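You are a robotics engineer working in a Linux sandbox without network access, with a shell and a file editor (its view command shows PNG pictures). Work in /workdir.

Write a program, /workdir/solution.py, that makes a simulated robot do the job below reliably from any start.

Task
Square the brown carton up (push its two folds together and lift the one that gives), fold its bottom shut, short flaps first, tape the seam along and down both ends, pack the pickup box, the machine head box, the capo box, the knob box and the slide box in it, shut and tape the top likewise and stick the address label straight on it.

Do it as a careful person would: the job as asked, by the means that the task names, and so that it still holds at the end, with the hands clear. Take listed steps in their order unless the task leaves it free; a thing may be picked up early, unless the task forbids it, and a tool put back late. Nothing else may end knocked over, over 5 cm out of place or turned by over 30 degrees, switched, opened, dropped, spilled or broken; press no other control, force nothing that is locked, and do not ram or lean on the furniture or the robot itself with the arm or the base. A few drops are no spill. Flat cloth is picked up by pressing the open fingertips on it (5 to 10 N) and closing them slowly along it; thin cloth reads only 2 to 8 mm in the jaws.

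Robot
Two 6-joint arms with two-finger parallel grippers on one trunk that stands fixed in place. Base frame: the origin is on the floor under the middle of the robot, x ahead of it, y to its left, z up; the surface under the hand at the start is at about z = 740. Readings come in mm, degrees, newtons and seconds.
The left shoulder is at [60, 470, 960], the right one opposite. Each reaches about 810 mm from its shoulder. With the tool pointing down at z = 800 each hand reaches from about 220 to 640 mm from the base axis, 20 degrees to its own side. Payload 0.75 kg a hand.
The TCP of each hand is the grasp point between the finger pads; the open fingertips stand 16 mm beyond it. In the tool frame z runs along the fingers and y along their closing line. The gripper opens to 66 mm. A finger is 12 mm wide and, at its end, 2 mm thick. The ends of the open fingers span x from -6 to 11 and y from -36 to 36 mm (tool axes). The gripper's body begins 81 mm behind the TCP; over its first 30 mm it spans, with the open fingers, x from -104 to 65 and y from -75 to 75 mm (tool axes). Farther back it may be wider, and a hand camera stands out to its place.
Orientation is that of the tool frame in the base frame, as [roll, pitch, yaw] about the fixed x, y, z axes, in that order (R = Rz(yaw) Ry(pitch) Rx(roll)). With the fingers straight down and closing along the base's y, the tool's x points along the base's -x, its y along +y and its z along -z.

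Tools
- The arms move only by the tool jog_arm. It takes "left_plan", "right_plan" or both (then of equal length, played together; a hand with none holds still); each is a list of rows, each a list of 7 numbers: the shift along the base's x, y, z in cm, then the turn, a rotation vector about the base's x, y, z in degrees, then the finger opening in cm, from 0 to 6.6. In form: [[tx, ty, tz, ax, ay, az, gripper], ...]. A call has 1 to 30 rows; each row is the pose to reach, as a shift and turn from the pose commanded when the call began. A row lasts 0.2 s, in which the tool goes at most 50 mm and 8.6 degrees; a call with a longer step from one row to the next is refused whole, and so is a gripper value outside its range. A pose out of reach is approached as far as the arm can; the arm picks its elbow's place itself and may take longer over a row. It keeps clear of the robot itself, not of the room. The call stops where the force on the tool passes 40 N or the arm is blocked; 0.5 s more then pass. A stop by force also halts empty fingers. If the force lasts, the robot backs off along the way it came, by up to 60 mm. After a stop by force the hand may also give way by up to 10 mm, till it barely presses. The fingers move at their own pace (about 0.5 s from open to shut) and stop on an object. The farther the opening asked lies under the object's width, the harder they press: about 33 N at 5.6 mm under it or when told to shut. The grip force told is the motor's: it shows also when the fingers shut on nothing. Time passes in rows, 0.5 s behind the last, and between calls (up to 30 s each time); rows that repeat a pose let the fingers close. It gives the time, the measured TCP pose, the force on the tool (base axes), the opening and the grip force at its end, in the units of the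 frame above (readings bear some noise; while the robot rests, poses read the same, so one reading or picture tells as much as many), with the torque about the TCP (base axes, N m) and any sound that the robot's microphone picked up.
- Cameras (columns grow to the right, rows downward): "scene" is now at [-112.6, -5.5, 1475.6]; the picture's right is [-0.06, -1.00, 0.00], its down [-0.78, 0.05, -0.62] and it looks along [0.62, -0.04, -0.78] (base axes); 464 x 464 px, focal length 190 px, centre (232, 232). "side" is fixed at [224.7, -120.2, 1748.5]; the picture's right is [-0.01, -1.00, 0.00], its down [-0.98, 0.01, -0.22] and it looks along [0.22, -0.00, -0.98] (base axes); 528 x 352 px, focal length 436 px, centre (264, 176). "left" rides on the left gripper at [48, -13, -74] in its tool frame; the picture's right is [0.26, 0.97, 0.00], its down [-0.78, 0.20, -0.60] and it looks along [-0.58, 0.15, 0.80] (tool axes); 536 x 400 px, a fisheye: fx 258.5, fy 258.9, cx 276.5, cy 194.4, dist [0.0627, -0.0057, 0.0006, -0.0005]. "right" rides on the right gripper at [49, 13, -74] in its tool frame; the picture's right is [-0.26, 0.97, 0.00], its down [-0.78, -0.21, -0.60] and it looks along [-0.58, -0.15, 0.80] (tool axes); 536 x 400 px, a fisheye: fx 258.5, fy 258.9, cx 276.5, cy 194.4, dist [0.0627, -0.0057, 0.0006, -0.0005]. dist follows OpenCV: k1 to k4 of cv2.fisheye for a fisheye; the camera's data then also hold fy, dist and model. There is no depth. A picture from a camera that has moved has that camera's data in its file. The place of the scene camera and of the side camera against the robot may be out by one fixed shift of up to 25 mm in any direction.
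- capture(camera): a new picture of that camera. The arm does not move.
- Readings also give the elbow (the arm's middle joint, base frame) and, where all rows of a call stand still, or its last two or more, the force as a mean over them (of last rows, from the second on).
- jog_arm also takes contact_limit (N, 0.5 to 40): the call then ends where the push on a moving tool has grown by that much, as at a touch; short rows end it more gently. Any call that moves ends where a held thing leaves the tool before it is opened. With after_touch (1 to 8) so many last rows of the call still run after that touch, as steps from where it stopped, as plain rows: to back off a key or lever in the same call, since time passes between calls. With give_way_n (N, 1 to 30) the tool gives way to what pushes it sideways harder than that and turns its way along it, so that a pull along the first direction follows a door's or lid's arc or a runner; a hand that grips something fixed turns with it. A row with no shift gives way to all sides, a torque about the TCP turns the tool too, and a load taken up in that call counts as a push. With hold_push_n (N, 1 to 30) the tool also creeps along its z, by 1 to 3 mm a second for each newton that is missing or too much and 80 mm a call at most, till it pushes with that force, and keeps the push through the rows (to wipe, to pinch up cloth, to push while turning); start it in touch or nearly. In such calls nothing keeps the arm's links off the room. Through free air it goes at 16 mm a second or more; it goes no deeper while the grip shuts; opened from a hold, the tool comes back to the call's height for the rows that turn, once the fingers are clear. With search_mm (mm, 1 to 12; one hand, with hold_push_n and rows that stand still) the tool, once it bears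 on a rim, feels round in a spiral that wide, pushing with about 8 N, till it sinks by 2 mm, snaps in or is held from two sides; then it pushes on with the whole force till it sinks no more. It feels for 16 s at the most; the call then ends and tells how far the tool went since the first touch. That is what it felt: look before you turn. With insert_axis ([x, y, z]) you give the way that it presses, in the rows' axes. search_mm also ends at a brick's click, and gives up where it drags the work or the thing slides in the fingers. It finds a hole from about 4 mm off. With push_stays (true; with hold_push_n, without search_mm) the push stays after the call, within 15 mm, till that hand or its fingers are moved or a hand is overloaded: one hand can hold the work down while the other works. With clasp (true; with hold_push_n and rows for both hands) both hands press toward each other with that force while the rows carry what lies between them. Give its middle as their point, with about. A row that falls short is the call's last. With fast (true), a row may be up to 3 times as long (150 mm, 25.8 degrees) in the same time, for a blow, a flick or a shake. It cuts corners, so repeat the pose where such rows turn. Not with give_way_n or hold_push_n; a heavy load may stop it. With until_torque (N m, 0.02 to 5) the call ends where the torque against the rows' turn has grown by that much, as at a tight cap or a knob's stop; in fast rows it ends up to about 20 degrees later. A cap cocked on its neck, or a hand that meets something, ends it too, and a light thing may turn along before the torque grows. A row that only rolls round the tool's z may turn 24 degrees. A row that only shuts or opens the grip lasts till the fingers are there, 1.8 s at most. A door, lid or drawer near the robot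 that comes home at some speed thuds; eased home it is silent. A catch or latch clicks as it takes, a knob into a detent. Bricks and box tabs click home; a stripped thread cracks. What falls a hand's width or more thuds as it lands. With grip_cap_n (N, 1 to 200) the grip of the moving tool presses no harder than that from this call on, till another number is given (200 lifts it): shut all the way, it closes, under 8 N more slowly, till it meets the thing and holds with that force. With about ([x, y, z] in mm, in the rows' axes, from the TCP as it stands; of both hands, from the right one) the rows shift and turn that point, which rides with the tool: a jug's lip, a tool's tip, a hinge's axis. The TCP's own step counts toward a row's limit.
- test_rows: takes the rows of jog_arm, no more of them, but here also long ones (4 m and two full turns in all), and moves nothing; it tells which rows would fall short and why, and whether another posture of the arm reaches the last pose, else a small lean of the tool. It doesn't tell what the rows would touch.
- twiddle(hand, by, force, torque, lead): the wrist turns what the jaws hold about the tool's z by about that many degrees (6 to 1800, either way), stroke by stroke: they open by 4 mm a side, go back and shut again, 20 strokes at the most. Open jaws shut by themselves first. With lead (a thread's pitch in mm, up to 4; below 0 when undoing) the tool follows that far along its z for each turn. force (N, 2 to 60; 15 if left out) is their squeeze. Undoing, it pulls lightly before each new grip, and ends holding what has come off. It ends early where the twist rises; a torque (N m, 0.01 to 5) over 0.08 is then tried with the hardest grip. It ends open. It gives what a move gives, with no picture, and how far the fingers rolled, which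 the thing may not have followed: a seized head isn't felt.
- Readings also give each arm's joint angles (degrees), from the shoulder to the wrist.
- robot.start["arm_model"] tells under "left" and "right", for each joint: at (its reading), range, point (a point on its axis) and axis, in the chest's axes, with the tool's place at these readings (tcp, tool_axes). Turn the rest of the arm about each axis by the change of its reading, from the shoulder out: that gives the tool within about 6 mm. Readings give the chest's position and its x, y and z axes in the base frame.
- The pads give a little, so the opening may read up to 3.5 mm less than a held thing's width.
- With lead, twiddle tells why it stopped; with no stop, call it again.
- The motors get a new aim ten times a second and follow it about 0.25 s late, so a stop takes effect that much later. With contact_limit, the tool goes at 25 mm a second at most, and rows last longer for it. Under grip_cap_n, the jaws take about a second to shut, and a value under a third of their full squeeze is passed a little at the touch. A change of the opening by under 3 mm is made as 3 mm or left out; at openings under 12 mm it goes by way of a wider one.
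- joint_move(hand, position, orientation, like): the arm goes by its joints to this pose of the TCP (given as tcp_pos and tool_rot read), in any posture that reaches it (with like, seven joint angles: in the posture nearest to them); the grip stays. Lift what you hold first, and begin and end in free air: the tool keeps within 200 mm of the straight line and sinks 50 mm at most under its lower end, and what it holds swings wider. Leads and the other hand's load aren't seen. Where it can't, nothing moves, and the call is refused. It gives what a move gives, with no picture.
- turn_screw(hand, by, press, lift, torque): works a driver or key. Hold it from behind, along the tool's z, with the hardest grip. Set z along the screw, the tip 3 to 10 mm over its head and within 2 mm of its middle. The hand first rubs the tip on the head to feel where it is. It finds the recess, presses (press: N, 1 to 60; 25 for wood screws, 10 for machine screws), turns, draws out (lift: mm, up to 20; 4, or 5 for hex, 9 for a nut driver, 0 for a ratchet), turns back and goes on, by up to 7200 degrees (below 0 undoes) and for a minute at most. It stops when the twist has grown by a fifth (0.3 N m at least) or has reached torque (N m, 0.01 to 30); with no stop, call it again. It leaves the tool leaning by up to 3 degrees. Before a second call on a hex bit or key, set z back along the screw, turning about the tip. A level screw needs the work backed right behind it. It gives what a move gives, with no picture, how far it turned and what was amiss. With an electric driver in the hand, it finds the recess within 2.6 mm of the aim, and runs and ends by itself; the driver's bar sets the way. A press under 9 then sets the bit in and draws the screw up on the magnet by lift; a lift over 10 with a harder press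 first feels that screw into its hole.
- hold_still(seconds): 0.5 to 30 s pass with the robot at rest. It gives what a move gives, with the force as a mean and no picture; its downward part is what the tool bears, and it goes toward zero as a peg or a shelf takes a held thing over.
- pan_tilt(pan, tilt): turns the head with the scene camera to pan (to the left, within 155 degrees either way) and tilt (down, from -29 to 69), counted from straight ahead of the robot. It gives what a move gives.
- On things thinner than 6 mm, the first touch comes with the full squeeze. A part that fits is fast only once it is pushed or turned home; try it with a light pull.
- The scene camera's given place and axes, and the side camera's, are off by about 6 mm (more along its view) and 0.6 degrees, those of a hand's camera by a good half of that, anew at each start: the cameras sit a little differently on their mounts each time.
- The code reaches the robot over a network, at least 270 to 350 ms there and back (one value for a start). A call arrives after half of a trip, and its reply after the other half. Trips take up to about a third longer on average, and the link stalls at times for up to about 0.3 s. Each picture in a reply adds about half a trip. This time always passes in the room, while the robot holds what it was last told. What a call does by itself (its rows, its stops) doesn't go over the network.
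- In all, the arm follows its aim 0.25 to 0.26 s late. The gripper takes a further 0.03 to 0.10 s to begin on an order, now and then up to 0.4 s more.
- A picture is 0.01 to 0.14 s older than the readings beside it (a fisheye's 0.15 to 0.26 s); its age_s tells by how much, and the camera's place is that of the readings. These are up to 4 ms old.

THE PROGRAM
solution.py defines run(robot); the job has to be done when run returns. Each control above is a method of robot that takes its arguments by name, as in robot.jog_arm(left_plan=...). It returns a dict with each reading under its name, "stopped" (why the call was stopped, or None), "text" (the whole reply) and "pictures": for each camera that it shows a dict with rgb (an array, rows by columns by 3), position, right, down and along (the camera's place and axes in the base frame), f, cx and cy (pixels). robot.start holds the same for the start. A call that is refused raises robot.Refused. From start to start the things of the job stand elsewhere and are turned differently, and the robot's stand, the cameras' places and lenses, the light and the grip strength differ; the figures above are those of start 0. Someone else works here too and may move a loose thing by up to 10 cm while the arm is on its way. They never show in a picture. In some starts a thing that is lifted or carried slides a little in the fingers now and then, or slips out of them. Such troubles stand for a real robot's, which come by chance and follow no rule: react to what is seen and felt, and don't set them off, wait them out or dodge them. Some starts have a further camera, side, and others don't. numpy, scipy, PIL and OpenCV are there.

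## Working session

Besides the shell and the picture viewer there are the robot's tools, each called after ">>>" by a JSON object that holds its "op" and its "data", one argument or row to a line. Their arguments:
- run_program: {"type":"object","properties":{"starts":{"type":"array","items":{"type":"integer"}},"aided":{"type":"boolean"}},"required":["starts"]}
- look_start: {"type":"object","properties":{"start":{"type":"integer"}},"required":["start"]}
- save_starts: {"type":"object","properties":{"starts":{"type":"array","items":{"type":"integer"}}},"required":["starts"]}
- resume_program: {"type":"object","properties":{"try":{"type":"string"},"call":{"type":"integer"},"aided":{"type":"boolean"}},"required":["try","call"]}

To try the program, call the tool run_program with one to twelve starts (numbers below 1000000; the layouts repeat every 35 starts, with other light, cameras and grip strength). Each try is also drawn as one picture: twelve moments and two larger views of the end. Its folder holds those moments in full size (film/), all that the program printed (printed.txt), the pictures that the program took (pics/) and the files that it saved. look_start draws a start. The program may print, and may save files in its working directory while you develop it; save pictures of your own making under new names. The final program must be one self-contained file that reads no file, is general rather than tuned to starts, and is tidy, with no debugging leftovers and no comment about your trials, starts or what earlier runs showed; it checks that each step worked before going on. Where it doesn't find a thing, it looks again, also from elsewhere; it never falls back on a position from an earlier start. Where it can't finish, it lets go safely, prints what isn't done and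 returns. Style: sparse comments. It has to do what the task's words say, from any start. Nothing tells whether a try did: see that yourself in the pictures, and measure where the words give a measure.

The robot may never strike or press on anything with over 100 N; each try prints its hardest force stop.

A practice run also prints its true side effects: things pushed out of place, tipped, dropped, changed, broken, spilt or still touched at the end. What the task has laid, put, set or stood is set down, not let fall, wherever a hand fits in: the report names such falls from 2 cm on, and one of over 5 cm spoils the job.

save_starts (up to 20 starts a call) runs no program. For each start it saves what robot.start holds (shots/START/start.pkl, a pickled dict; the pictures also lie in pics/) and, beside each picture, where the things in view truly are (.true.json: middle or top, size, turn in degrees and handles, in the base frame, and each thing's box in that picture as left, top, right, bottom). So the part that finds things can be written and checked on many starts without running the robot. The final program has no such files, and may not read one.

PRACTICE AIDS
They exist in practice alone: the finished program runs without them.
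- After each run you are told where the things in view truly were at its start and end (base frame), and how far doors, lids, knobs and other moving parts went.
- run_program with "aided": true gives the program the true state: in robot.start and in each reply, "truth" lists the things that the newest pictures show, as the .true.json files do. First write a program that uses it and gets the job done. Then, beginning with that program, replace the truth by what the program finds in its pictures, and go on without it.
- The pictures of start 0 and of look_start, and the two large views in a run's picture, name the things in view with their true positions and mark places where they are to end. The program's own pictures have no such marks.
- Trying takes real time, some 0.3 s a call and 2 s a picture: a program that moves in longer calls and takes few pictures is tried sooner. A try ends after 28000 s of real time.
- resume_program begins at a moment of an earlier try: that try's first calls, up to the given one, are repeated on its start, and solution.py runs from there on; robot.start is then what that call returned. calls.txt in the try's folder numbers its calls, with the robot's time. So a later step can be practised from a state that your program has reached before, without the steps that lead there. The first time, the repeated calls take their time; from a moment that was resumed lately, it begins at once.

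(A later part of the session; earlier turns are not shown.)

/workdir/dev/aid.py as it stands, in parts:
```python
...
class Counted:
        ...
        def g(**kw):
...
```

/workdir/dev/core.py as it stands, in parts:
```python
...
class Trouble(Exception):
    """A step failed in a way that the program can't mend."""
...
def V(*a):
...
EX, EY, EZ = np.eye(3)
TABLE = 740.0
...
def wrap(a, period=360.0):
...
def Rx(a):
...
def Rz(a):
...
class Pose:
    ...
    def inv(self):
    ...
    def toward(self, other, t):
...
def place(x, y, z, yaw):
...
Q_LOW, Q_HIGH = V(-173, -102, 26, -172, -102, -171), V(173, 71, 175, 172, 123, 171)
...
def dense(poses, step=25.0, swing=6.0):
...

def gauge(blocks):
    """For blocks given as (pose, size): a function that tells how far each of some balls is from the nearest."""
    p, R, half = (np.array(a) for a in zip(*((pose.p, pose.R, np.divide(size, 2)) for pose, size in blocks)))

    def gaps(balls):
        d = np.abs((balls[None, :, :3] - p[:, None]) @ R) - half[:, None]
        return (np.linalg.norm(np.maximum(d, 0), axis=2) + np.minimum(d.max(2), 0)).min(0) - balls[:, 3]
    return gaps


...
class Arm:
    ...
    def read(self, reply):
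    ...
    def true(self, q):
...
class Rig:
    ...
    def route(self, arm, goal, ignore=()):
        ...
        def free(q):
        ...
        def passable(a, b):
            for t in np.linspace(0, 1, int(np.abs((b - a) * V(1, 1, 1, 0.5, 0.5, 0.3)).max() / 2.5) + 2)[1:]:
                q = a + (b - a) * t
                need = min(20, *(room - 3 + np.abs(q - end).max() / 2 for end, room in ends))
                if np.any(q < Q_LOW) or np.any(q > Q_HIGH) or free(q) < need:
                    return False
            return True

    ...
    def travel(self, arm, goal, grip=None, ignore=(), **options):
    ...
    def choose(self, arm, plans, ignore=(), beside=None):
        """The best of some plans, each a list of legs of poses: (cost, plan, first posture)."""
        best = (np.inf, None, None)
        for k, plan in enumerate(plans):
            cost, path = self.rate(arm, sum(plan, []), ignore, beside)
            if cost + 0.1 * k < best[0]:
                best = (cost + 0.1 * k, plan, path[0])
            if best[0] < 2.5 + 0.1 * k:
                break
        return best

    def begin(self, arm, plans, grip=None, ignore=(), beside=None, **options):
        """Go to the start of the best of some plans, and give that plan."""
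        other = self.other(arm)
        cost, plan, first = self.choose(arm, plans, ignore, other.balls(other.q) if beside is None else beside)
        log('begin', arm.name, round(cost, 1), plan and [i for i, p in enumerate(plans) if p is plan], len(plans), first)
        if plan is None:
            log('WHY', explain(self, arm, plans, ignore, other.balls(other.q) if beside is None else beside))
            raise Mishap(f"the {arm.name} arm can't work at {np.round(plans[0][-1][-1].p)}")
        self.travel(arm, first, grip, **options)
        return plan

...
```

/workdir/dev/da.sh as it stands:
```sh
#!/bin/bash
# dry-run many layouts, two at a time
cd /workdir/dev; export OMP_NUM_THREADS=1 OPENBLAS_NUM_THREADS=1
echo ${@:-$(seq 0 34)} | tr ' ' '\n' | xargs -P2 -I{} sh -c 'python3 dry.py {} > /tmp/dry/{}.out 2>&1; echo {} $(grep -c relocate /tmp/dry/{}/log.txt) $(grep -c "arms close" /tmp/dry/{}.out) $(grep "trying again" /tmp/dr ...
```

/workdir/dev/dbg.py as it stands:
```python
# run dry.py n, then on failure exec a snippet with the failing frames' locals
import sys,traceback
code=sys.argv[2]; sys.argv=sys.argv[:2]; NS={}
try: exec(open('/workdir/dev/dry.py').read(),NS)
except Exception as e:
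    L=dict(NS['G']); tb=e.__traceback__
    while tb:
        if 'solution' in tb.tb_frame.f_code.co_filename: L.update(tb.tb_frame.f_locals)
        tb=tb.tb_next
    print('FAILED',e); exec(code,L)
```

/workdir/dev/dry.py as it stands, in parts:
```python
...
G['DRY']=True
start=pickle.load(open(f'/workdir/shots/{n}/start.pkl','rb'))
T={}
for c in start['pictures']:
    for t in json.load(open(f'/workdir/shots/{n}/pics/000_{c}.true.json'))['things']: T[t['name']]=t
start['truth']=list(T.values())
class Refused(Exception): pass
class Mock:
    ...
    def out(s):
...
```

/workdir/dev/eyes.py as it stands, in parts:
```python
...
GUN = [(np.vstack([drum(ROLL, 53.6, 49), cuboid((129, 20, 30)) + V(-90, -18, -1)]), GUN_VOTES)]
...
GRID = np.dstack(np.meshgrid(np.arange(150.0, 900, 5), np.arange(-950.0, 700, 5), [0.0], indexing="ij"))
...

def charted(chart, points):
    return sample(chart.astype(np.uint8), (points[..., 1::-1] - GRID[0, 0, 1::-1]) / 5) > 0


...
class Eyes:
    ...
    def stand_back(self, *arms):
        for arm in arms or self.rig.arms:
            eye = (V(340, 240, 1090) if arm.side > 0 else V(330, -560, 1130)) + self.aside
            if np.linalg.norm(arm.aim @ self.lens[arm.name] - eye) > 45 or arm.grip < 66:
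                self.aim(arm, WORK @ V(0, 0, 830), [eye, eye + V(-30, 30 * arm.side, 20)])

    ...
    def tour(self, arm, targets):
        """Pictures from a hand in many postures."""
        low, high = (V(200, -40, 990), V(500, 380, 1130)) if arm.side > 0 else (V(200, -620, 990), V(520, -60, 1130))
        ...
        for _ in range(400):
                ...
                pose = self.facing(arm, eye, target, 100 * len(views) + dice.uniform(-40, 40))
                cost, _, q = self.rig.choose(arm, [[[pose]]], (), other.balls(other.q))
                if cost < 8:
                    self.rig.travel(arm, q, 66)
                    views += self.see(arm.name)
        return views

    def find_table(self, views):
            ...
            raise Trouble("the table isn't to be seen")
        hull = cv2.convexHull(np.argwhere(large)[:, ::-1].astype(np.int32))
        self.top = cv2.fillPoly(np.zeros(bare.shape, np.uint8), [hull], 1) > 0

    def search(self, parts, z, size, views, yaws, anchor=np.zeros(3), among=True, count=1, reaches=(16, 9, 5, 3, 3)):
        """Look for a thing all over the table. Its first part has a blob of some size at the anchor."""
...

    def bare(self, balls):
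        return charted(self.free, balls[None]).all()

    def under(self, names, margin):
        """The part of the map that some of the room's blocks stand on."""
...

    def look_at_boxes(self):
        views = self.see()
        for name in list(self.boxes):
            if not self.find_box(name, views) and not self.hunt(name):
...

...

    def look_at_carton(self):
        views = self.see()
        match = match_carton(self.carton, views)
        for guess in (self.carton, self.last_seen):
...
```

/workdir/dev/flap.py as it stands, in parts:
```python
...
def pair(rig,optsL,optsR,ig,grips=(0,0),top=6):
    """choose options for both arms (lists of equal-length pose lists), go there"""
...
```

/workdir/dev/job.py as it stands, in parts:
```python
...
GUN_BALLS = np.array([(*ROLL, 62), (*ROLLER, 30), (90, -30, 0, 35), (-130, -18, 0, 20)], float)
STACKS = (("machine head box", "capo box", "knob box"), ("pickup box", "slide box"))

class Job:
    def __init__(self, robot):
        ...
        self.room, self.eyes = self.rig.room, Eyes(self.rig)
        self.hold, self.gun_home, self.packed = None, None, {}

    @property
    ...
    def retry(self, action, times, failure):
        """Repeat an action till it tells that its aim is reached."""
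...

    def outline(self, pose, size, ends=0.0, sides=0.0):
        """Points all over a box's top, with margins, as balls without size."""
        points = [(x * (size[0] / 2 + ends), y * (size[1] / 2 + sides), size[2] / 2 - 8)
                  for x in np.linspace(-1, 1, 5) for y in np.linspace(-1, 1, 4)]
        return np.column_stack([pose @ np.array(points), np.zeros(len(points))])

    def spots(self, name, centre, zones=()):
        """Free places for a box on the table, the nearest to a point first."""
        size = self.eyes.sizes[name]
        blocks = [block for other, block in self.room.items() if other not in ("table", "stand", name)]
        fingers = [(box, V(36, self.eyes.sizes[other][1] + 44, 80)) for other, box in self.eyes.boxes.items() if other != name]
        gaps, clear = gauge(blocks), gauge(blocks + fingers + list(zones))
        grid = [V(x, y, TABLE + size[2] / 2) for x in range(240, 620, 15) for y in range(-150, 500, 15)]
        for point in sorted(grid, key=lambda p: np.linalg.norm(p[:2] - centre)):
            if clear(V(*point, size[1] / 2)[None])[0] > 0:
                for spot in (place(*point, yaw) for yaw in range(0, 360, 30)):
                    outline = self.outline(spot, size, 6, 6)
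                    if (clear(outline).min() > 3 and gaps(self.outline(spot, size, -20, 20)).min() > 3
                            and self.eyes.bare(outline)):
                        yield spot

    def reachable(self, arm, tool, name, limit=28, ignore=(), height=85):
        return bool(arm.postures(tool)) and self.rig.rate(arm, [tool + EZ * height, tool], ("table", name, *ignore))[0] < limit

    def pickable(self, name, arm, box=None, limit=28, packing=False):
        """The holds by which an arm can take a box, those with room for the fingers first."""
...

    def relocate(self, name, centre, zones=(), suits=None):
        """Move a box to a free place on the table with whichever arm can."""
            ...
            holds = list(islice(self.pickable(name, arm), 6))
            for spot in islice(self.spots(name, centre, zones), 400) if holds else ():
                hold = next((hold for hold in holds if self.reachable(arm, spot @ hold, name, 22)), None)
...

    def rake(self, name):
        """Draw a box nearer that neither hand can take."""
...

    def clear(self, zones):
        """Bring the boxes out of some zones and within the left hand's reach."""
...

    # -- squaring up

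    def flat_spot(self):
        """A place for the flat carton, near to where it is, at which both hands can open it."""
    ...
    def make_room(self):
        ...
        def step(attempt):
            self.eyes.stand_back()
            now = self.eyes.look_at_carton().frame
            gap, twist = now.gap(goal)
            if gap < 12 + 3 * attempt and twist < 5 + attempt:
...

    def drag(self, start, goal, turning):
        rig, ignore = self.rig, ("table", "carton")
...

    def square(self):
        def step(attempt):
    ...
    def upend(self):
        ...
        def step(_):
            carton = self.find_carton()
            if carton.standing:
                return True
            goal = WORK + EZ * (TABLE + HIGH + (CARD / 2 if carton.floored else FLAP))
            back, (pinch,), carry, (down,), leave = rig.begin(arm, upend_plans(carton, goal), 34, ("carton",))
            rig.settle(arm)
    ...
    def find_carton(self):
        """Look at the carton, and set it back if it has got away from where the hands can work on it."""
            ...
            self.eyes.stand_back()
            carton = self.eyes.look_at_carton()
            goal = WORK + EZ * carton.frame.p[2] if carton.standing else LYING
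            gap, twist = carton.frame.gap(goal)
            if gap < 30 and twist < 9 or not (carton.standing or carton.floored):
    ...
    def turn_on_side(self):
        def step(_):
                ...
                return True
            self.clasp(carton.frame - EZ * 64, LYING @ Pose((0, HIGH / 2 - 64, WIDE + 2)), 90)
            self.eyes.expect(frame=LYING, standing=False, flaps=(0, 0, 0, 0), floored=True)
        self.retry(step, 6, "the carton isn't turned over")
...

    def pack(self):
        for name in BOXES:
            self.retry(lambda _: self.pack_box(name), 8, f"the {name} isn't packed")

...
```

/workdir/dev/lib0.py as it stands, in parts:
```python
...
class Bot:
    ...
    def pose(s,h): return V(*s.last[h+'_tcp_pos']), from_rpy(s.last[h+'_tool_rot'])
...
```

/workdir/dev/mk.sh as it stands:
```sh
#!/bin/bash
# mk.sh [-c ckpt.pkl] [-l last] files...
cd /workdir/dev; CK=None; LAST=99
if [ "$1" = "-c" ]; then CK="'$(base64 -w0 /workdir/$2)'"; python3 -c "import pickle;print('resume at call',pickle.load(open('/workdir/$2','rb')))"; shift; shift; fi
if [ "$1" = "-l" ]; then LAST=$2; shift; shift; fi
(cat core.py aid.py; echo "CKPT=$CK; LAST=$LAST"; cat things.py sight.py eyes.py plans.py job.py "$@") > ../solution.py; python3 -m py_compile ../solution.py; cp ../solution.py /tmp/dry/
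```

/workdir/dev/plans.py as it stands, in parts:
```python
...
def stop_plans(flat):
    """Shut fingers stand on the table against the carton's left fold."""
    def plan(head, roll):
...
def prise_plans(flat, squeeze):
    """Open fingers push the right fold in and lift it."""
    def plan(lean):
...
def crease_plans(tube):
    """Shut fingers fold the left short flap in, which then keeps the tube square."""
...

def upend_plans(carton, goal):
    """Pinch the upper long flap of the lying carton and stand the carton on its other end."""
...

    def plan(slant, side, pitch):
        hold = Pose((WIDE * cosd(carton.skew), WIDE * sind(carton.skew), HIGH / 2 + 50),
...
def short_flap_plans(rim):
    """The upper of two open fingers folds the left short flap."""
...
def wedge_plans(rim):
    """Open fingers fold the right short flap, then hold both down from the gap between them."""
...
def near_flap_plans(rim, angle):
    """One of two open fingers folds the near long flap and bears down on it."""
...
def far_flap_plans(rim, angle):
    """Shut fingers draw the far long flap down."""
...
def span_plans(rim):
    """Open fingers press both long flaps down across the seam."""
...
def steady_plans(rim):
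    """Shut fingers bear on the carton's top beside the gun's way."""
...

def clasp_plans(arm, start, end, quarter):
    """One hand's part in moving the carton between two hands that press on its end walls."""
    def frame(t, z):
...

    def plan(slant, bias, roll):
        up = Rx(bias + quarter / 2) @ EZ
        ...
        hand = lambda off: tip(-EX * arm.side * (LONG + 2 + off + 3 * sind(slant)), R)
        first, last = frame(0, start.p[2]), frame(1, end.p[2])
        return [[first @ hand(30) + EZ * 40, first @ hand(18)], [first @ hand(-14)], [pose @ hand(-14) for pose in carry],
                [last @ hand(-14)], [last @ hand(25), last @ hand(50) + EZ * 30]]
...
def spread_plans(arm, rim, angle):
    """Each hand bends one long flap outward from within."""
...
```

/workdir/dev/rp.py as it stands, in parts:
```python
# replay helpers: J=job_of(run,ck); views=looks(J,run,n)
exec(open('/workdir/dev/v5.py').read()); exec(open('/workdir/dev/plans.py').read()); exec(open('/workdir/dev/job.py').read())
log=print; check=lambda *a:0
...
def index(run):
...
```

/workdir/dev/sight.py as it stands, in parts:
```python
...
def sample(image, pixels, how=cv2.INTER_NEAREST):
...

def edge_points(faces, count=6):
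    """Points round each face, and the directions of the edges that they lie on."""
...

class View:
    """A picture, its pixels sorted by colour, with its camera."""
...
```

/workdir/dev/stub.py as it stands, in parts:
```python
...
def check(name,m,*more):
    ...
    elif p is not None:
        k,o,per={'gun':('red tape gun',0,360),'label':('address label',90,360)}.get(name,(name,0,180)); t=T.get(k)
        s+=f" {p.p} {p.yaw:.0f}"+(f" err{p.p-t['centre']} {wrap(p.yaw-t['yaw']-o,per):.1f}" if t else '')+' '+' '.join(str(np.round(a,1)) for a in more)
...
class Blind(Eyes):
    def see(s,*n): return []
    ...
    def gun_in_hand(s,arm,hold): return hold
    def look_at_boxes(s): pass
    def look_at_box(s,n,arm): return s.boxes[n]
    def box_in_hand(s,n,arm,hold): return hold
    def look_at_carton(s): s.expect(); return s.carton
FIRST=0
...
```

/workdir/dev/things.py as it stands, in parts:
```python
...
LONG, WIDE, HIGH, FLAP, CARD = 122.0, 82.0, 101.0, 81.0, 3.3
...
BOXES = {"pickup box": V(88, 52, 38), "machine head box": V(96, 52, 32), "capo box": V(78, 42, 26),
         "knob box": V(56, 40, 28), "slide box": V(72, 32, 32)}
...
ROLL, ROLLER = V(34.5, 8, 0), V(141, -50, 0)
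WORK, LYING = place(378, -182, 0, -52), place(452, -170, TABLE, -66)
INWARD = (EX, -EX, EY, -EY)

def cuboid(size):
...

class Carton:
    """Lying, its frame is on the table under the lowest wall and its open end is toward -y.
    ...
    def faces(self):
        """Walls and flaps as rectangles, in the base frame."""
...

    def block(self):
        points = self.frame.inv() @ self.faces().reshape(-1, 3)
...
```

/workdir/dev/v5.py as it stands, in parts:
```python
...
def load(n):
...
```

```bash
cd /workdir/dev; cat > gp.py <<'EOF'
exec(open('/workdir/dev/v5.py').read())
log=print; check=lambda *a:0; out={}
for n in range(35):
    start=pickle.load(open(f'/workdir/shots/{n}/start.pkl','rb')); R=type('R',(),{})(); R.start=start; R.capture=lambda camera:start; E=Eyes(Rig(R)); v=E.see(); E.find_table(v[:2])
    m=E.search(GUN,TABLE+29,110,v[:2],range(-30,60,15),ROLL+EZ*20,GRID[...,1]<-380,2); T={}
    for c in start['pictures']: T.update({t['name']:t for t in json.load(open(f'/workdir/shots/{n}/pics/000_{c}.true.json'))['things']})
    out[n]=(m.thing.p,m.thing.yaw); l=T['address label']; print(f"{n}: g{m.thing.p[:2].round()} {m.thing.yaw:.0f} {m.share:.1f} l{l['centre'][:2]} {l['yaw']+90:.0f}".replace('.0',''),end=' | ')
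pickle.dump(out,open('/workdir/dev/guns.pkl','wb'))
EOF
python3 gp.py | sed 's/\. / /g; s/\.]/]/g; s/  */ /g'; echo; python3 - <<'EOF'
d=open('/workdir/dev/dry.py').read()
d=d.replace("start['truth']=list(T.values())","g=pickle.load(open('/workdir/dev/guns.pkl','rb'))[n]; T['red tape gun']=dict(name='red tape gun',centre=g[0],yaw=g[1])\nstart['truth']=list(T.values())")
open('/workdir/dev/dry.py','w').write(d)
c=open('/workdir/dev/core.py').read()
c=c.replace("if np.any(q < Q_LOW) or np.any(q > Q_HIGH) or free(q) < need:","if np.any(q < np.minimum(Q_LOW, arm.q)) or np.any(q > np.maximum(Q_HIGH, arm.q)) or free(q) < need:")
open('/workdir/dev/core.py','w').write(c)
EOF
./mk.sh stub.py; export OMP_NUM_THREADS=1; for n in 8 14; do python3 dbg.py $n "
b=job.eyes.boxes[name]; size=BOXES[name]
for a in job.rig.arms:
    print(a.name,'hold',explain(job.rig,a,[[[b@h+EZ*85,b@h]] for h in box_holds(size)],('table',name)))
    for hook in (True,False): print(' rake',hook,explain(job.rig,a,rake_plans(a,b,size,hook),('table',name)))
"; grep "in the way" /tmp/dry/$n/log.txt | tail -1; done
```

```text
0: g[ 465 -669] -4 0.6 l[538, 56] 30 | 1: g[ 540 -580] -3 0.8 l[604, 77] 29 | 2: g[ 420 -468] 6 0.8 l[584, 273] -8 | 3: g[ 514 -664] 26 1 l[527, 24] -3 | 4: g[ 491 -607] 14 0.9 l[584, 133] 0 | 5: g[ 491 -689] 11 1 l[570, 20] 0 | 6: g[ 627 -691] 1 0.9 l[594, 35] 11 | 7: g[ 516 -680] -14 1 l[597, 100] -16 | 8: g[ 579 -464] -1 1 l[547, 245] 9 | 9: g[ 496 -655] 0 0.8 l[607, 31] 4 | 10: g[ 522 -755] 21 1 l[597, 43] -11 | 11: g[ 527 -546] 21 0.8 l[578, 171] 17 | 12: g[ 465 -519] -3 0.7 l[528, 229] 3 | 13: g[ 491 -591] -9 0.6 l[609, 91] -31 | 14: g[ 485 -514] 32 1 l[557, 184] -10 | 15: g[ 507 -621] 10 1 l[570, 120] 0 | 16: g[ 424 -674] -4 0.9 l[537, 40] 17 | 17: g[ 485 -690] 11 0.5 l[570, 20]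 0 | 18: g[ 465 -570] -9 1 l[523, 93] 2 | 19: g[ 586 -551] 6 0.9 l[524, 190] 4 | 20: g[ 578 -502] 6 0.8 l[580, 274] -9 | 21: g[ 451 -508] 11 0.8 l[576, 178] -16 | 22: g[ 542 -555] -3 0.8 l[519, 185] -6 | 23: g[ 454 -550] -7 0.7 l[569, 150] 19 | 24: g[ 432 -492] 33 0.6 l[506, 249] -6 | 25: g[ 440 -594] 6 0.6 l[533, 125] -17 | 26: g[ 447 -743] 12 0.9 l[520, -30] 0 | 27: g[ 462 -554] 10 0.8 l[520, 170] 0 | 28: g[ 489 -588] 12 0.8 l[458, 78] 0 | 29: g[ 442 -618] 9 1 l[528, 129] 6 | 30: g[ 534 -600] 9 0.8 l[446, 59] -23 | 31: g[ 438 -669] 6 0.8 l[578, -27] 19 | 32: g[ 520 -576] -6 0.8 l[520, 170] 0 | 33: g[ 480 -444] 15 0.7 l[627, 212] 11 | 34: g[ 409 -616] 11 0.5 l[470, 120] 0 | 
trying again: the left arm can't work at [404. 148. 769.]
trying again: the left arm can't work at [404. 148. 769.]
trying again: the left arm can't work at [404. 148. 769.]
trying again: the left arm can't work at [404. 148. 769.]
trying again: the left arm can't work at [404. 148. 769.]
trying again: the left arm can't work at [404. 148. 769.]
trying again: the left arm can't work at [404. 148. 769.]
trying again: the left arm can't work at [404. 148. 769.]
FAILED the carton doesn't square up
in the way ['slide box'] [('slide box', array([591., 120., 756.]), 82)]
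trying again: the left arm can't work at [390. 133. 769.]
trying again: the left arm can't work at [390. 133. 769.]
trying again: the left arm can't work at [390. 133. 769.]
trying again: the left arm can't work at [390. 133. 769.]
trying again: the left arm can't work at [390. 133. 769.]
trying again: the left arm can't work at [390. 133. 769.]
trying again: the left arm can't work at [390. 133. 769.]
trying again: the left arm can't work at [390. 133. 769.]
FAILED the carton doesn't square up
in the way ['slide box'] [('slide box', array([616.,  55., 756.]), 135)]Traceback (most recent call last):
  File "/workdir/dev/dbg.py", line 4, in <module>
    try: exec(open('/workdir/dev/dry.py').read(),NS)
         ~~~~^^^^^^^^^^^^^^^^^^^^^^^^^^^^^^^^^^^^^^^
  File "<string>", line 49, in <module>
  File "/tmp/dry/solution.py", line 2192, in run
    log('=====',k,steps[k][0],'t',job.rig.reply['clock'],'call',robot.n); steps[k][1]()
                                                                          ~~~~~~~~~~~^^
  File "/tmp/dry/solution.py", line 1807, in square
    self.retry(step, 8, "the carton doesn't square up")
    ~~~~~~~~~~^^^^^^^^^^^^^^^^^^^^^^^^^^^^^^^^^^^^^^^^^
  File "/tmp/dry/solution.py", line 1586, in retry
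    raise Trouble(failure)
<run_path>.Trouble: the carton doesn't square up

During handling of the above exception, another exception occurred:

Traceback (most recent call last):
  File "/workdir/dev/dbg.py", line 10, in <module>
    print('FAILED',e); exec(code,L)
                       ~~~~^^^^^^^^
  File "<string>", line 2, in <module>
NameError: name 'name' is not defined
Traceback (most recent call last):
  File "/workdir/dev/dbg.py", line 4, in <module>
    try: exec(open('/workdir/dev/dry.py').read(),NS)
         ~~~~^^^^^^^^^^^^^^^^^^^^^^^^^^^^^^^^^^^^^^^
  File "<string>", line 49, in <module>
  File "/tmp/dry/solution.py", line 2192, in run
    log('=====',k,steps[k][0],'t',job.rig.reply['clock'],'call',robot.n); steps[k][1]()
                                                                          ~~~~~~~~~~~^^
  File "/tmp/dry/solution.py", line 1807, in square
    self.retry(step, 8, "the carton doesn't square up")
    ~~~~~~~~~~^^^^^^^^^^^^^^^^^^^^^^^^^^^^^^^^^^^^^^^^^
  File "/tmp/dry/solution.py", line 1586, in retry
    raise Trouble(failure)
<run_path>.Trouble: the carton doesn't square up

During handling of the above exception, another exception occurred:

Traceback (most recent call last):
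  File "/workdir/dev/dbg.py", line 10, in <module>
    print('FAILED',e); exec(code,L)
                       ~~~~^^^^^^^^
  File "<string>", line 2, in <module>
NameError: name 'name' is not defined
```

```bash
cd /workdir/dev; python3 - <<'EOF'
p=open('plans.py').read()
a=p.index('def upend_plans'); b=p.index('    def plan(slant, side, pitch)')
p=p[:a]+'''def upend_way(carton, goal):
    """The carton's middle on the way from lying to standing."""
    start, end = (rim @ Pose((0, 0, -HIGH / 2)) for rim in (carton.rim, goal))
    level = lambda pose: Pose(V(*pose.p[:2], TABLE + (128 if carton.floored else 175)), pose.R)
    return [start, start + EZ * 25, *(level(start.toward(end, t)) for t in (0.25, 0.5, 0.75)), end + EZ * 24, end + EZ * 10, end]


def upend_plans(carton, goal):
    """Pinch the upper long flap of the lying carton and stand the carton on its other end."""
    start, *carry, end = upend_way(carton, goal)

'''+p[b:]
a=p.index('def clasp_plans'); b=p.index('    def plan(slant, bias, roll)')
p=p[:a]+'''def clasp_way(start, end, quarter):
    """The point between the hands, as they move the carton and turn it by a quarter or not at all."""
    high = TABLE + 166
    heights = [start.p[2] + 18, high - 8, high, high, high, high - 25, end.p[2] + 15] if quarter else [start.p[2] + 8] * 7
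    return [Pose(V(*(start.p + (end.p - start.p) * t)[:2], z), Rz(start.yaw + wrap(end.yaw - start.yaw) * t) @ Rx(-quarter * t))
            for t, z in zip((0, 0, 0.1, 0.3, 0.5, 0.7, 0.9, 1, 1), (start.p[2], *heights, end.p[2]))]


def clasp_plans(arm, start, end, quarter):
    """One hand's part in moving the carton between two hands that press on its end walls."""
    first, *carry, last = clasp_way(start, end, quarter)

'''+p[b:]
p=p.replace("        first, last = frame(0, start.p[2]), frame(1, end.p[2])\n","")
open('plans.py','w').write(p)

t=open('things.py').read()
t=t.replace('''WORK, LYING = place(378, -182, 0, -52), place(452, -170, TABLE, -66)
''','''# Where both hands can work on the standing carton, and the heights of its rim when it is bottom up and upright.
WORK, BOTTOM_UP, UPRIGHT = place(378, -182, TABLE, -52), HIGH + FLAP, HIGH + CARD / 2
''')
t=t.replace('''    def block(self):''','''    def sweep(self, way):
        """Points all over the carton as it goes along with a way's poses."""
        points = way[0].inv() @ edge_points(self.faces())[0]
        return np.vstack([pose @ points for pose in dense(way, 40, 15)])

    def block(self):''')
s=open('sight.py').read()
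a=s.index('def edge_points'); b=s.index('class View')
t=t.replace('class Carton:',s[a:b]+'class Carton:'); s=s[:a]+s[b:]
open('things.py','w').write(t); open('sight.py','w').write(s)

e=open('eyes.py').read()
e=e.replace("WORK @ V(0, 0, 830)","WORK.p + EZ * 90")
e=e.replace('''def charted(chart, points):
    return sample(chart.astype(np.uint8), (points[..., 1::-1] - GRID[0, 0, 1::-1]) / 5) > 0
''','''def cells(points):
    return (points[..., 1::-1] - GRID[0, 0, 1::-1]) / 5


def charted(chart, points):
    return sample(chart.astype(np.uint8), cells(points)) > 0


def patch(points):
    """The convex part of the map that some points span."""
    return cv2.fillPoly(np.zeros(GRID.shape[:2], np.uint8), [cv2.convexHull(np.round(cells(points)).astype(np.int32))], 1) > 0
''').replace('''        hull = cv2.convexHull(np.argwhere(large)[:, ::-1].astype(np.int32))
        self.top = cv2.fillPoly(np.zeros(bare.shape, np.uint8), [hull], 1) > 0
''','''        self.top = patch(GRID[large])
''').replace('''    def bare(self, balls):
        return charted(self.free, balls[None]).all()

''','')
e=e.replace('''    def look_at_boxes(self):
        views = self.see()
''','''    def look_at_boxes(self, views=None):
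        views = views or self.see()
''').replace('''    def look_at_carton(self):
        views = self.see()
''','''    def look_at_carton(self, views=None):
        views = views or self.see()
''')
open('eyes.py','w').write(e)

c=open('core.py').read()
c=c.replace('''def gauge(blocks):''','''def dots(points):
    """Points as balls without size."""
    return np.column_stack([points, np.zeros(len(points))])


def gauge(blocks):''')
c=c.replace("(cost, plan, first posture)","(cost, plan, joint path)").replace("best = (cost + 0.1 * k, plan, path[0])","best = (cost + 0.1 * k, plan, path)")
c=c.replace("cost, plan, first = self.choose(","cost, plan, path = self.choose(").replace("len(plans), first)","len(plans), path and path[0])").replace("self.travel(arm, first, grip, **options)","self.travel(arm, path[0], grip, **options)")
open('core.py','w').write(c)
e=open('eyes.py').read()
e=e.replace("cost, _, q = self.rig.choose(","cost, _, path = self.rig.choose(").replace("self.rig.travel(arm, q, 66)","self.rig.travel(arm, path[0], 66)")
open('eyes.py','w').write(e)

j=open('job.py').read()
j=j.replace("        self.hold, self.gun_home, self.packed = None, None, {}\n","        self.hold = self.gun_home = self.work = self.lying = None\n        self.packed, self.claims = {}, {}\n")
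a=j.index('    def outline('); b=j.index('    def reachable(')
j=j[:a]+'''    def outline(self, pose, size, ends=0.0, sides=0.0):
        """Points all over a box's top, with margins."""
        return pose @ np.array([(x * (size[0] / 2 + ends), y * (size[1] / 2 + sides), size[2] / 2 - 8)
                                for x in np.linspace(-1, 1, 5) for y in np.linspace(-1, 1, 4)])

    def spots(self, name, centre, claimed=False):
        """Free places for a box on the table, the nearest to a point first."""
        size, free = self.eyes.sizes[name], self.eyes.free & ~np.asarray(claimed)
        blocks = [block for other, block in self.room.items() if other not in ("table", "stand", name)]
        fingers = [(box, V(36, self.eyes.sizes[other][1] + 44, 80)) for other, box in self.eyes.boxes.items() if other != name]
        gaps, clear = gauge(blocks), gauge(blocks + fingers)
        grid = GRID[::3, ::3][ndimage.binary_erosion(free, iterations=5)[::3, ::3]] + EZ * (TABLE + size[2] / 2)
        grid = grid[(clear(dots(grid)) > size[1] / 2) & (grid[:, 0] < 620)]
        for point in sorted(grid, key=lambda p: np.linalg.norm(p[:2] - centre)):
            for spot in (place(*point, yaw) for yaw in range(0, 360, 30)):
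                outline = self.outline(spot, size, 6, 6)
                if (charted(free, outline[None]).all() and clear(dots(outline)).min() > 3
                        and gaps(dots(self.outline(spot, size, -20, 20))).min() > 3):
                    yield spot

'''+j[b:]
j=j.replace("def relocate(self, name, centre, zones=(), suits=None):","def relocate(self, name, centre, claimed=False, suits=None):").replace("self.spots(name, centre, zones), 400)","self.spots(name, centre, claimed), 400)")
a=j.index('    def clear(self, zones)'); b=j.index('    def drag(self')
j=j[:a]+'''    def clear(self, views=None):
        """Bring the boxes off the parts of the table that are claimed, and within the left hand's reach."""
        claimed = np.any(list(self.claims.values()), axis=0)
        covered = lambda name: charted(claimed, self.outline(self.eyes.boxes[name], self.eyes.sizes[name])[None]).sum()

        def step(attempt):
            self.eyes.look_at_boxes(None if attempt else views)
            far = [name for name in self.eyes.boxes if "flat" in self.claims and not any(self.pickable(name, self.left))]
            names = sorted((name for name in self.eyes.boxes if covered(name) or name in far), key=covered)
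            log('in the way', names, [(n, self.eyes.boxes[n].p, round(self.eyes.boxes[n].yaw)) for n in far])
            return not (any(self.relocate(name, V(380, 260), claimed) for name in names)
                        or any(self.relocate(name, V(300, 20)) for name in far)
                        or any(self.rake(name) for name in far))
        self.retry(step, 24, "the boxes are in the carton's way")

    # -- making room

    def site(self, name, spots, sweep, tasks):
        """Claim the best of some places for a stage of the work. The places come as (cost, pose);
        sweep(pose) gives the points that the carton passes, tasks(pose) what the arms are to do."""
        ignore = ("table", "carton", *BOXES)
        gaps, best = self.room.gauge(ignore + ("stand",)), (np.inf, None, None)
        for cost, spot in sorted(spots, key=lambda pair: pair[0]):
            if cost >= best[0]:
                break
            shapes = [dots(sweep(spot))]
            gap = gaps(shapes[0]).min()
            cost += max(0, 30 - gap) + 5 * max(0, 14 - gap)
            for arm, plans in tasks(spot):
                if cost < best[0]:
                    more, _, path = self.rig.choose(arm, plans, ignore)
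                    cost += more
                    shapes += [np.vstack([arm.balls(q) for q in path])] if path else []
            best = min(best, (cost, spot, shapes), key=lambda b: b[0])
        if best[1] is None:
            raise Trouble("there is no room to work on the carton")
        log('site', name, round(best[0]), best[1].p, round(best[1].yaw), round(gaps(best[2][0]).min()))
        ring = np.array([Rz(a) @ EX for a in range(0, 360, 30)])
        low = [balls[balls[:, 2] - balls[:, 3] < TABLE + 52] for balls in best[2]]
        self.claims[name] = np.any([patch((balls[:, None, :3] + ring * (balls[:, None, 3:] + 20)).reshape(-1, 3))
                                    for balls in low if len(balls)], axis=0)
        return best[1]

    def lay_out(self):
        """Choose where the carton is to stand, to lie on its side and to be opened."""
        left, right, now = self.left, self.right, self.carton.frame
        near = lambda pose, xs, ys, turns: [(np.hypot(x, y) / 3 + abs(yaw), place(*(pose.p + V(x, y, 0)), pose.yaw + yaw))
                                            for x, y, yaw in product(xs, ys, turns)]

        def standing(spot):
            low, high = spot + EZ * UPRIGHT, spot + EZ * BOTTOM_UP
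            yield from ((left, short_flap_plans(rim)) for rim in (low, high))
            yield from ((left, near_flap_plans(low, -18)), (left, span_plans(low)), (left, steady_plans(low)))
            yield from ((right, far_flap_plans(low, -18)), (right, wedge_plans(low)))
            yield from ((arm, spread_plans(arm, low, 0)) for arm in (left, right))
        self.work = self.site("standing", near(WORK, (0, -12), (0, -15, -30), (0, -5)),
                              lambda spot: Carton(spot + EZ * UPRIGHT, True, 90, (0, 0, -30, -30), True).sweep([spot, spot]), standing)

        shut = Carton(self.work + EZ * BOTTOM_UP, True, 90, [90] * 4)
        upright, turning = self.work + EZ * UPRIGHT, lambda spot: (shut.frame - EZ * 64, spot @ ON_SIDE, 90)
        self.lying = self.site(
            "lying", near(place(452, -170, TABLE, -66), (0, -15, -30), (0, -15, -30, -45, -60), (0, 7, 14)),
            lambda spot: np.vstack([shut.sweep(clasp_way(*turning(spot))),
                                    Carton(spot, floored=True).sweep(upend_way(Carton(spot, floored=True), upright))]),
            lambda spot: [(arm, clasp_plans(arm, *turning(spot))) for arm in (left, right)]
            + [(right, upend_plans(Carton(spot, floored=True), upright))])

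        corners = cuboid((408, 264, 0))[0] + EX * WIDE
        moved = lambda spot: np.linalg.norm(spot @ corners - now @ corners, axis=1).mean()
        spots = [place(x, y, TABLE, yaw) for x in range(350, 451, 20) for y in range(-265, 21, 15)
                 for yaw in {np.clip(now.yaw, -100, -76), -96, -88, -76}]
        return self.site(
            "flat", [(0, now)] + [(4 + moved(spot) / 12, spot) for spot in spots],
            lambda spot: np.vstack([self.carton.sweep([now, spot])[288 * (spot is not now):],
                                    Carton(spot).sweep(upend_way(Carton(spot), shut.frame))]),
            lambda spot: [(left, stop_plans(spot)), (right, prise_plans(spot, 44)), (left, crease_plans(spot)),
                          (right, upend_plans(Carton(spot, skew=86), shut.frame))])

    def make_room(self):
        self.eyes.look_at_carton()
        goal = self.lay_out()
        self.clear()

        def step(attempt):
            now = self.find_carton().frame
            gap, twist = now.gap(goal)
            if gap < 12 + 3 * attempt and twist < 5 + attempt:
                return True
            self.drag(now, goal, twist > 4 + attempt)
        self.retry(step, 7, "the flat carton doesn't slide")

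'''+j[b:]
j=j.replace("STACKS = ","ON_SIDE = Pose((0, HIGH / 2 - 64, WIDE + 2))\nSTACKS = ")
j=j.replace("goal = WORK + EZ * (TABLE + HIGH + (CARD / 2 if carton.floored else FLAP))","goal = self.work + EZ * (UPRIGHT if carton.floored else BOTTOM_UP)")
j=j.replace('''            carton = self.eyes.look_at_carton()
            goal = WORK + EZ * carton.frame.p[2] if carton.standing else LYING
''','''            views = self.eyes.see()
            carton = self.eyes.look_at_carton(views)
            if self.claims:
                self.clear(views)
            goal = self.work + EZ * (carton.frame.p[2] - TABLE) if carton.standing else self.lying
''').replace("LYING @ Pose((0, HIGH / 2 - 64, WIDE + 2)), 90)","self.lying @ ON_SIDE, 90)").replace("frame=LYING","frame=self.lying")
j=j.replace('''            if carton.standing:
                return True
            goal =''','''            if carton.standing:
                self.claims.pop("lying" if carton.floored else "flat", None)
                return True
            goal =''')
j=j.replace('''    def pack(self):
''','''    def pack(self):
        self.claims.clear()
''')
j=j.replace('''            self.eyes.stand_back()
            skew = self.eyes.look_at_carton().skew
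''','''            skew = self.find_carton().skew
''').replace("    # -- squaring up\n\n","").replace("    def square(self):","    # -- squaring up\n\n    def square(self):")
open('job.py','w').write(j)
s=open('stub.py').read()
s=s.replace("def look_at_boxes(s): pass","def look_at_boxes(s,v=None): pass").replace("def look_at_carton(s):","def look_at_carton(s,v=None):")
open('stub.py','w').write(s)
EOF
sed -i 's/$(grep -c relocate \/tmp\/dry\/{}\/log.txt) $(grep -c "arms close" \/tmp\/dry\/{}.out)/$(grep -c relocate \/tmp\/dry\/{}\/log.txt) $(grep "^site" \/tmp\/dry\/{}\/log.txt | sed "s\/site \\(.\\)[a-z]*\/\\1\/; s\/740\\. *\/\/; s\/\\.[0-9]*\/\/g")/' da.sh; ./mk.sh stub.py; time ./da.sh 26 31 28 30 20 8 3 16
```

```text
31 12 s 16 [ 366 -182 ] -52 108 l 10 [ 452 -170 ] -66 56 f 60 [ 350 -160 ] -100 15 Mishap: the left arm can't work at [418. -82. 952.]
26 13 s 16 [ 378 -182 ] -52 42 l 33 [ 422 -200 ] -59 31 f 79 [ 350 -265 ] -96 13 1 trying again: the left arm can't work at [236. -69. 896.] dry ok, clock 1354
28 2 s 17 [ 366 -182 ] -52 71 l 31 [ 452 -170 ] -66 55 f 88 [ 350 -205 ] -96 40 Trouble: the flat carton doesn't slide
30 9 s 15 [ 378 -182 ] -52 59 l 31 [ 452 -170 ] -66 28 f 72 [ 350 -265 ] -96 33 1 trying again: the left arm can't work at [226. -73. 896.] dry ok, clock 1245
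20 10 s 16 [ 378 -182 ] -52 191 l 11 [ 452 -170 ] -66 168 f 22 [450 -70 ] -96 82 dry ok, clock 1296
8 4 s 16 [ 366 -182 ] -52 148 l 11 [ 452 -170 ] -66 134 f 30 [410 -10 ] -88 62 6 trying again: the right arm can't work at [ 527. -481. 919.] Trouble: the tape doesn't stick
3 10 s 15 [ 378 -182 ] -52 80 l 25 [ 437 -170 ] -59 39 f 48 [ 370 -235 ] -96 30 dry ok, clock 1276
16 9 s 16 [ 378 -182 ] -52 107 l 17 [ 452 -170 ] -66 45 f 48 [ 370 -175 ] -96 29 dry ok, clock 1283
real	2m16.350s
user	4m22.699s
sys	0m0.377s
```

```bash
cd /workdir/dev; wc -l *.py *.sh; cat mk.sh da.sh; ls /workdir/runs | tail -3
```

```text
   107 aid.py
   593 base.py
    24 cam.py
    15 cart.py
     8 ck.py
    22 clasp.py
    35 col.py
   525 core.py
    10 dbg.py
    49 dry.py
   439 eyes.py
    24 f1.py
     6 f2.py
     8 f3.py
    17 f4.py
    19 feas.py
     1 first.py
    52 flap.py
     8 gp.py
    15 gunlib.py
    15 gunpos.py
   645 job.py
    32 kin.py
    30 lay.py
    48 lib0.py
    18 mont.py
    12 off.py
    17 ortho.py
   246 plans.py
    36 rp.py
   160 sight.py
    44 stub.py
     4 t1.py
     4 t2.py
    12 t3.py
    12 t4.py
     5 t5.py
    29 t6.py
    90 things.py
    10 v1.py
    48 v2.py
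    17 v3.py
    21 v4.py
    14 v5.py
    12 v6.py
    21 v7.py
     6 v8.py
    10 v9.py
     2 d.sh
     4 da.sh
     2 l.sh
     6 mk.sh
     3 p.sh
     5 pics.sh
     2 q.sh
     1 tl.sh
  3620 total
#!/bin/bash
# mk.sh [-c ckpt.pkl] [-l last] files...
cd /workdir/dev; CK=None; LAST=99
if [ "$1" = "-c" ]; then CK="'$(base64 -w0 /workdir/$2)'"; python3 -c "import pickle;print('resume at call',pickle.load(open('/workdir/$2','rb')))"; shift; shift; fi
if [ "$1" = "-l" ]; then LAST=$2; shift; shift; fi
(cat core.py aid.py; echo "CKPT=$CK; LAST=$LAST"; cat things.py sight.py eyes.py plans.py job.py "$@") > ../solution.py; python3 -m py_compile ../solution.py; cp ../solution.py /tmp/dry/
#!/bin/bash
# dry-run many layouts, two at a time
cd /workdir/dev; export OMP_NUM_THREADS=1 OPENBLAS_NUM_THREADS=1
echo ${@:-$(seq 0 34)} | tr ' ' '\n' | xargs -P2 -I{} sh -c 'python3 dry.py {} > /tmp/dry/{}.out 2>&1; echo {} $(grep -c relocate /tmp/dry/{}/log.txt) $(grep "^site" /tmp/dry/{}/log.txt | sed "s/site \(.\)[a-z]*/\1/; s/740\. *//; s/\.[0-9]*//g") $(grep "trying again" /tmp/dry/{}.out | sort | uniq -c | cut -c1-90) $(tail -1 /tmp/dry/{}.out | sed "s/<run_path>.//" | cut -c1-100)'
071_start29
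071_start8
072_start20
```

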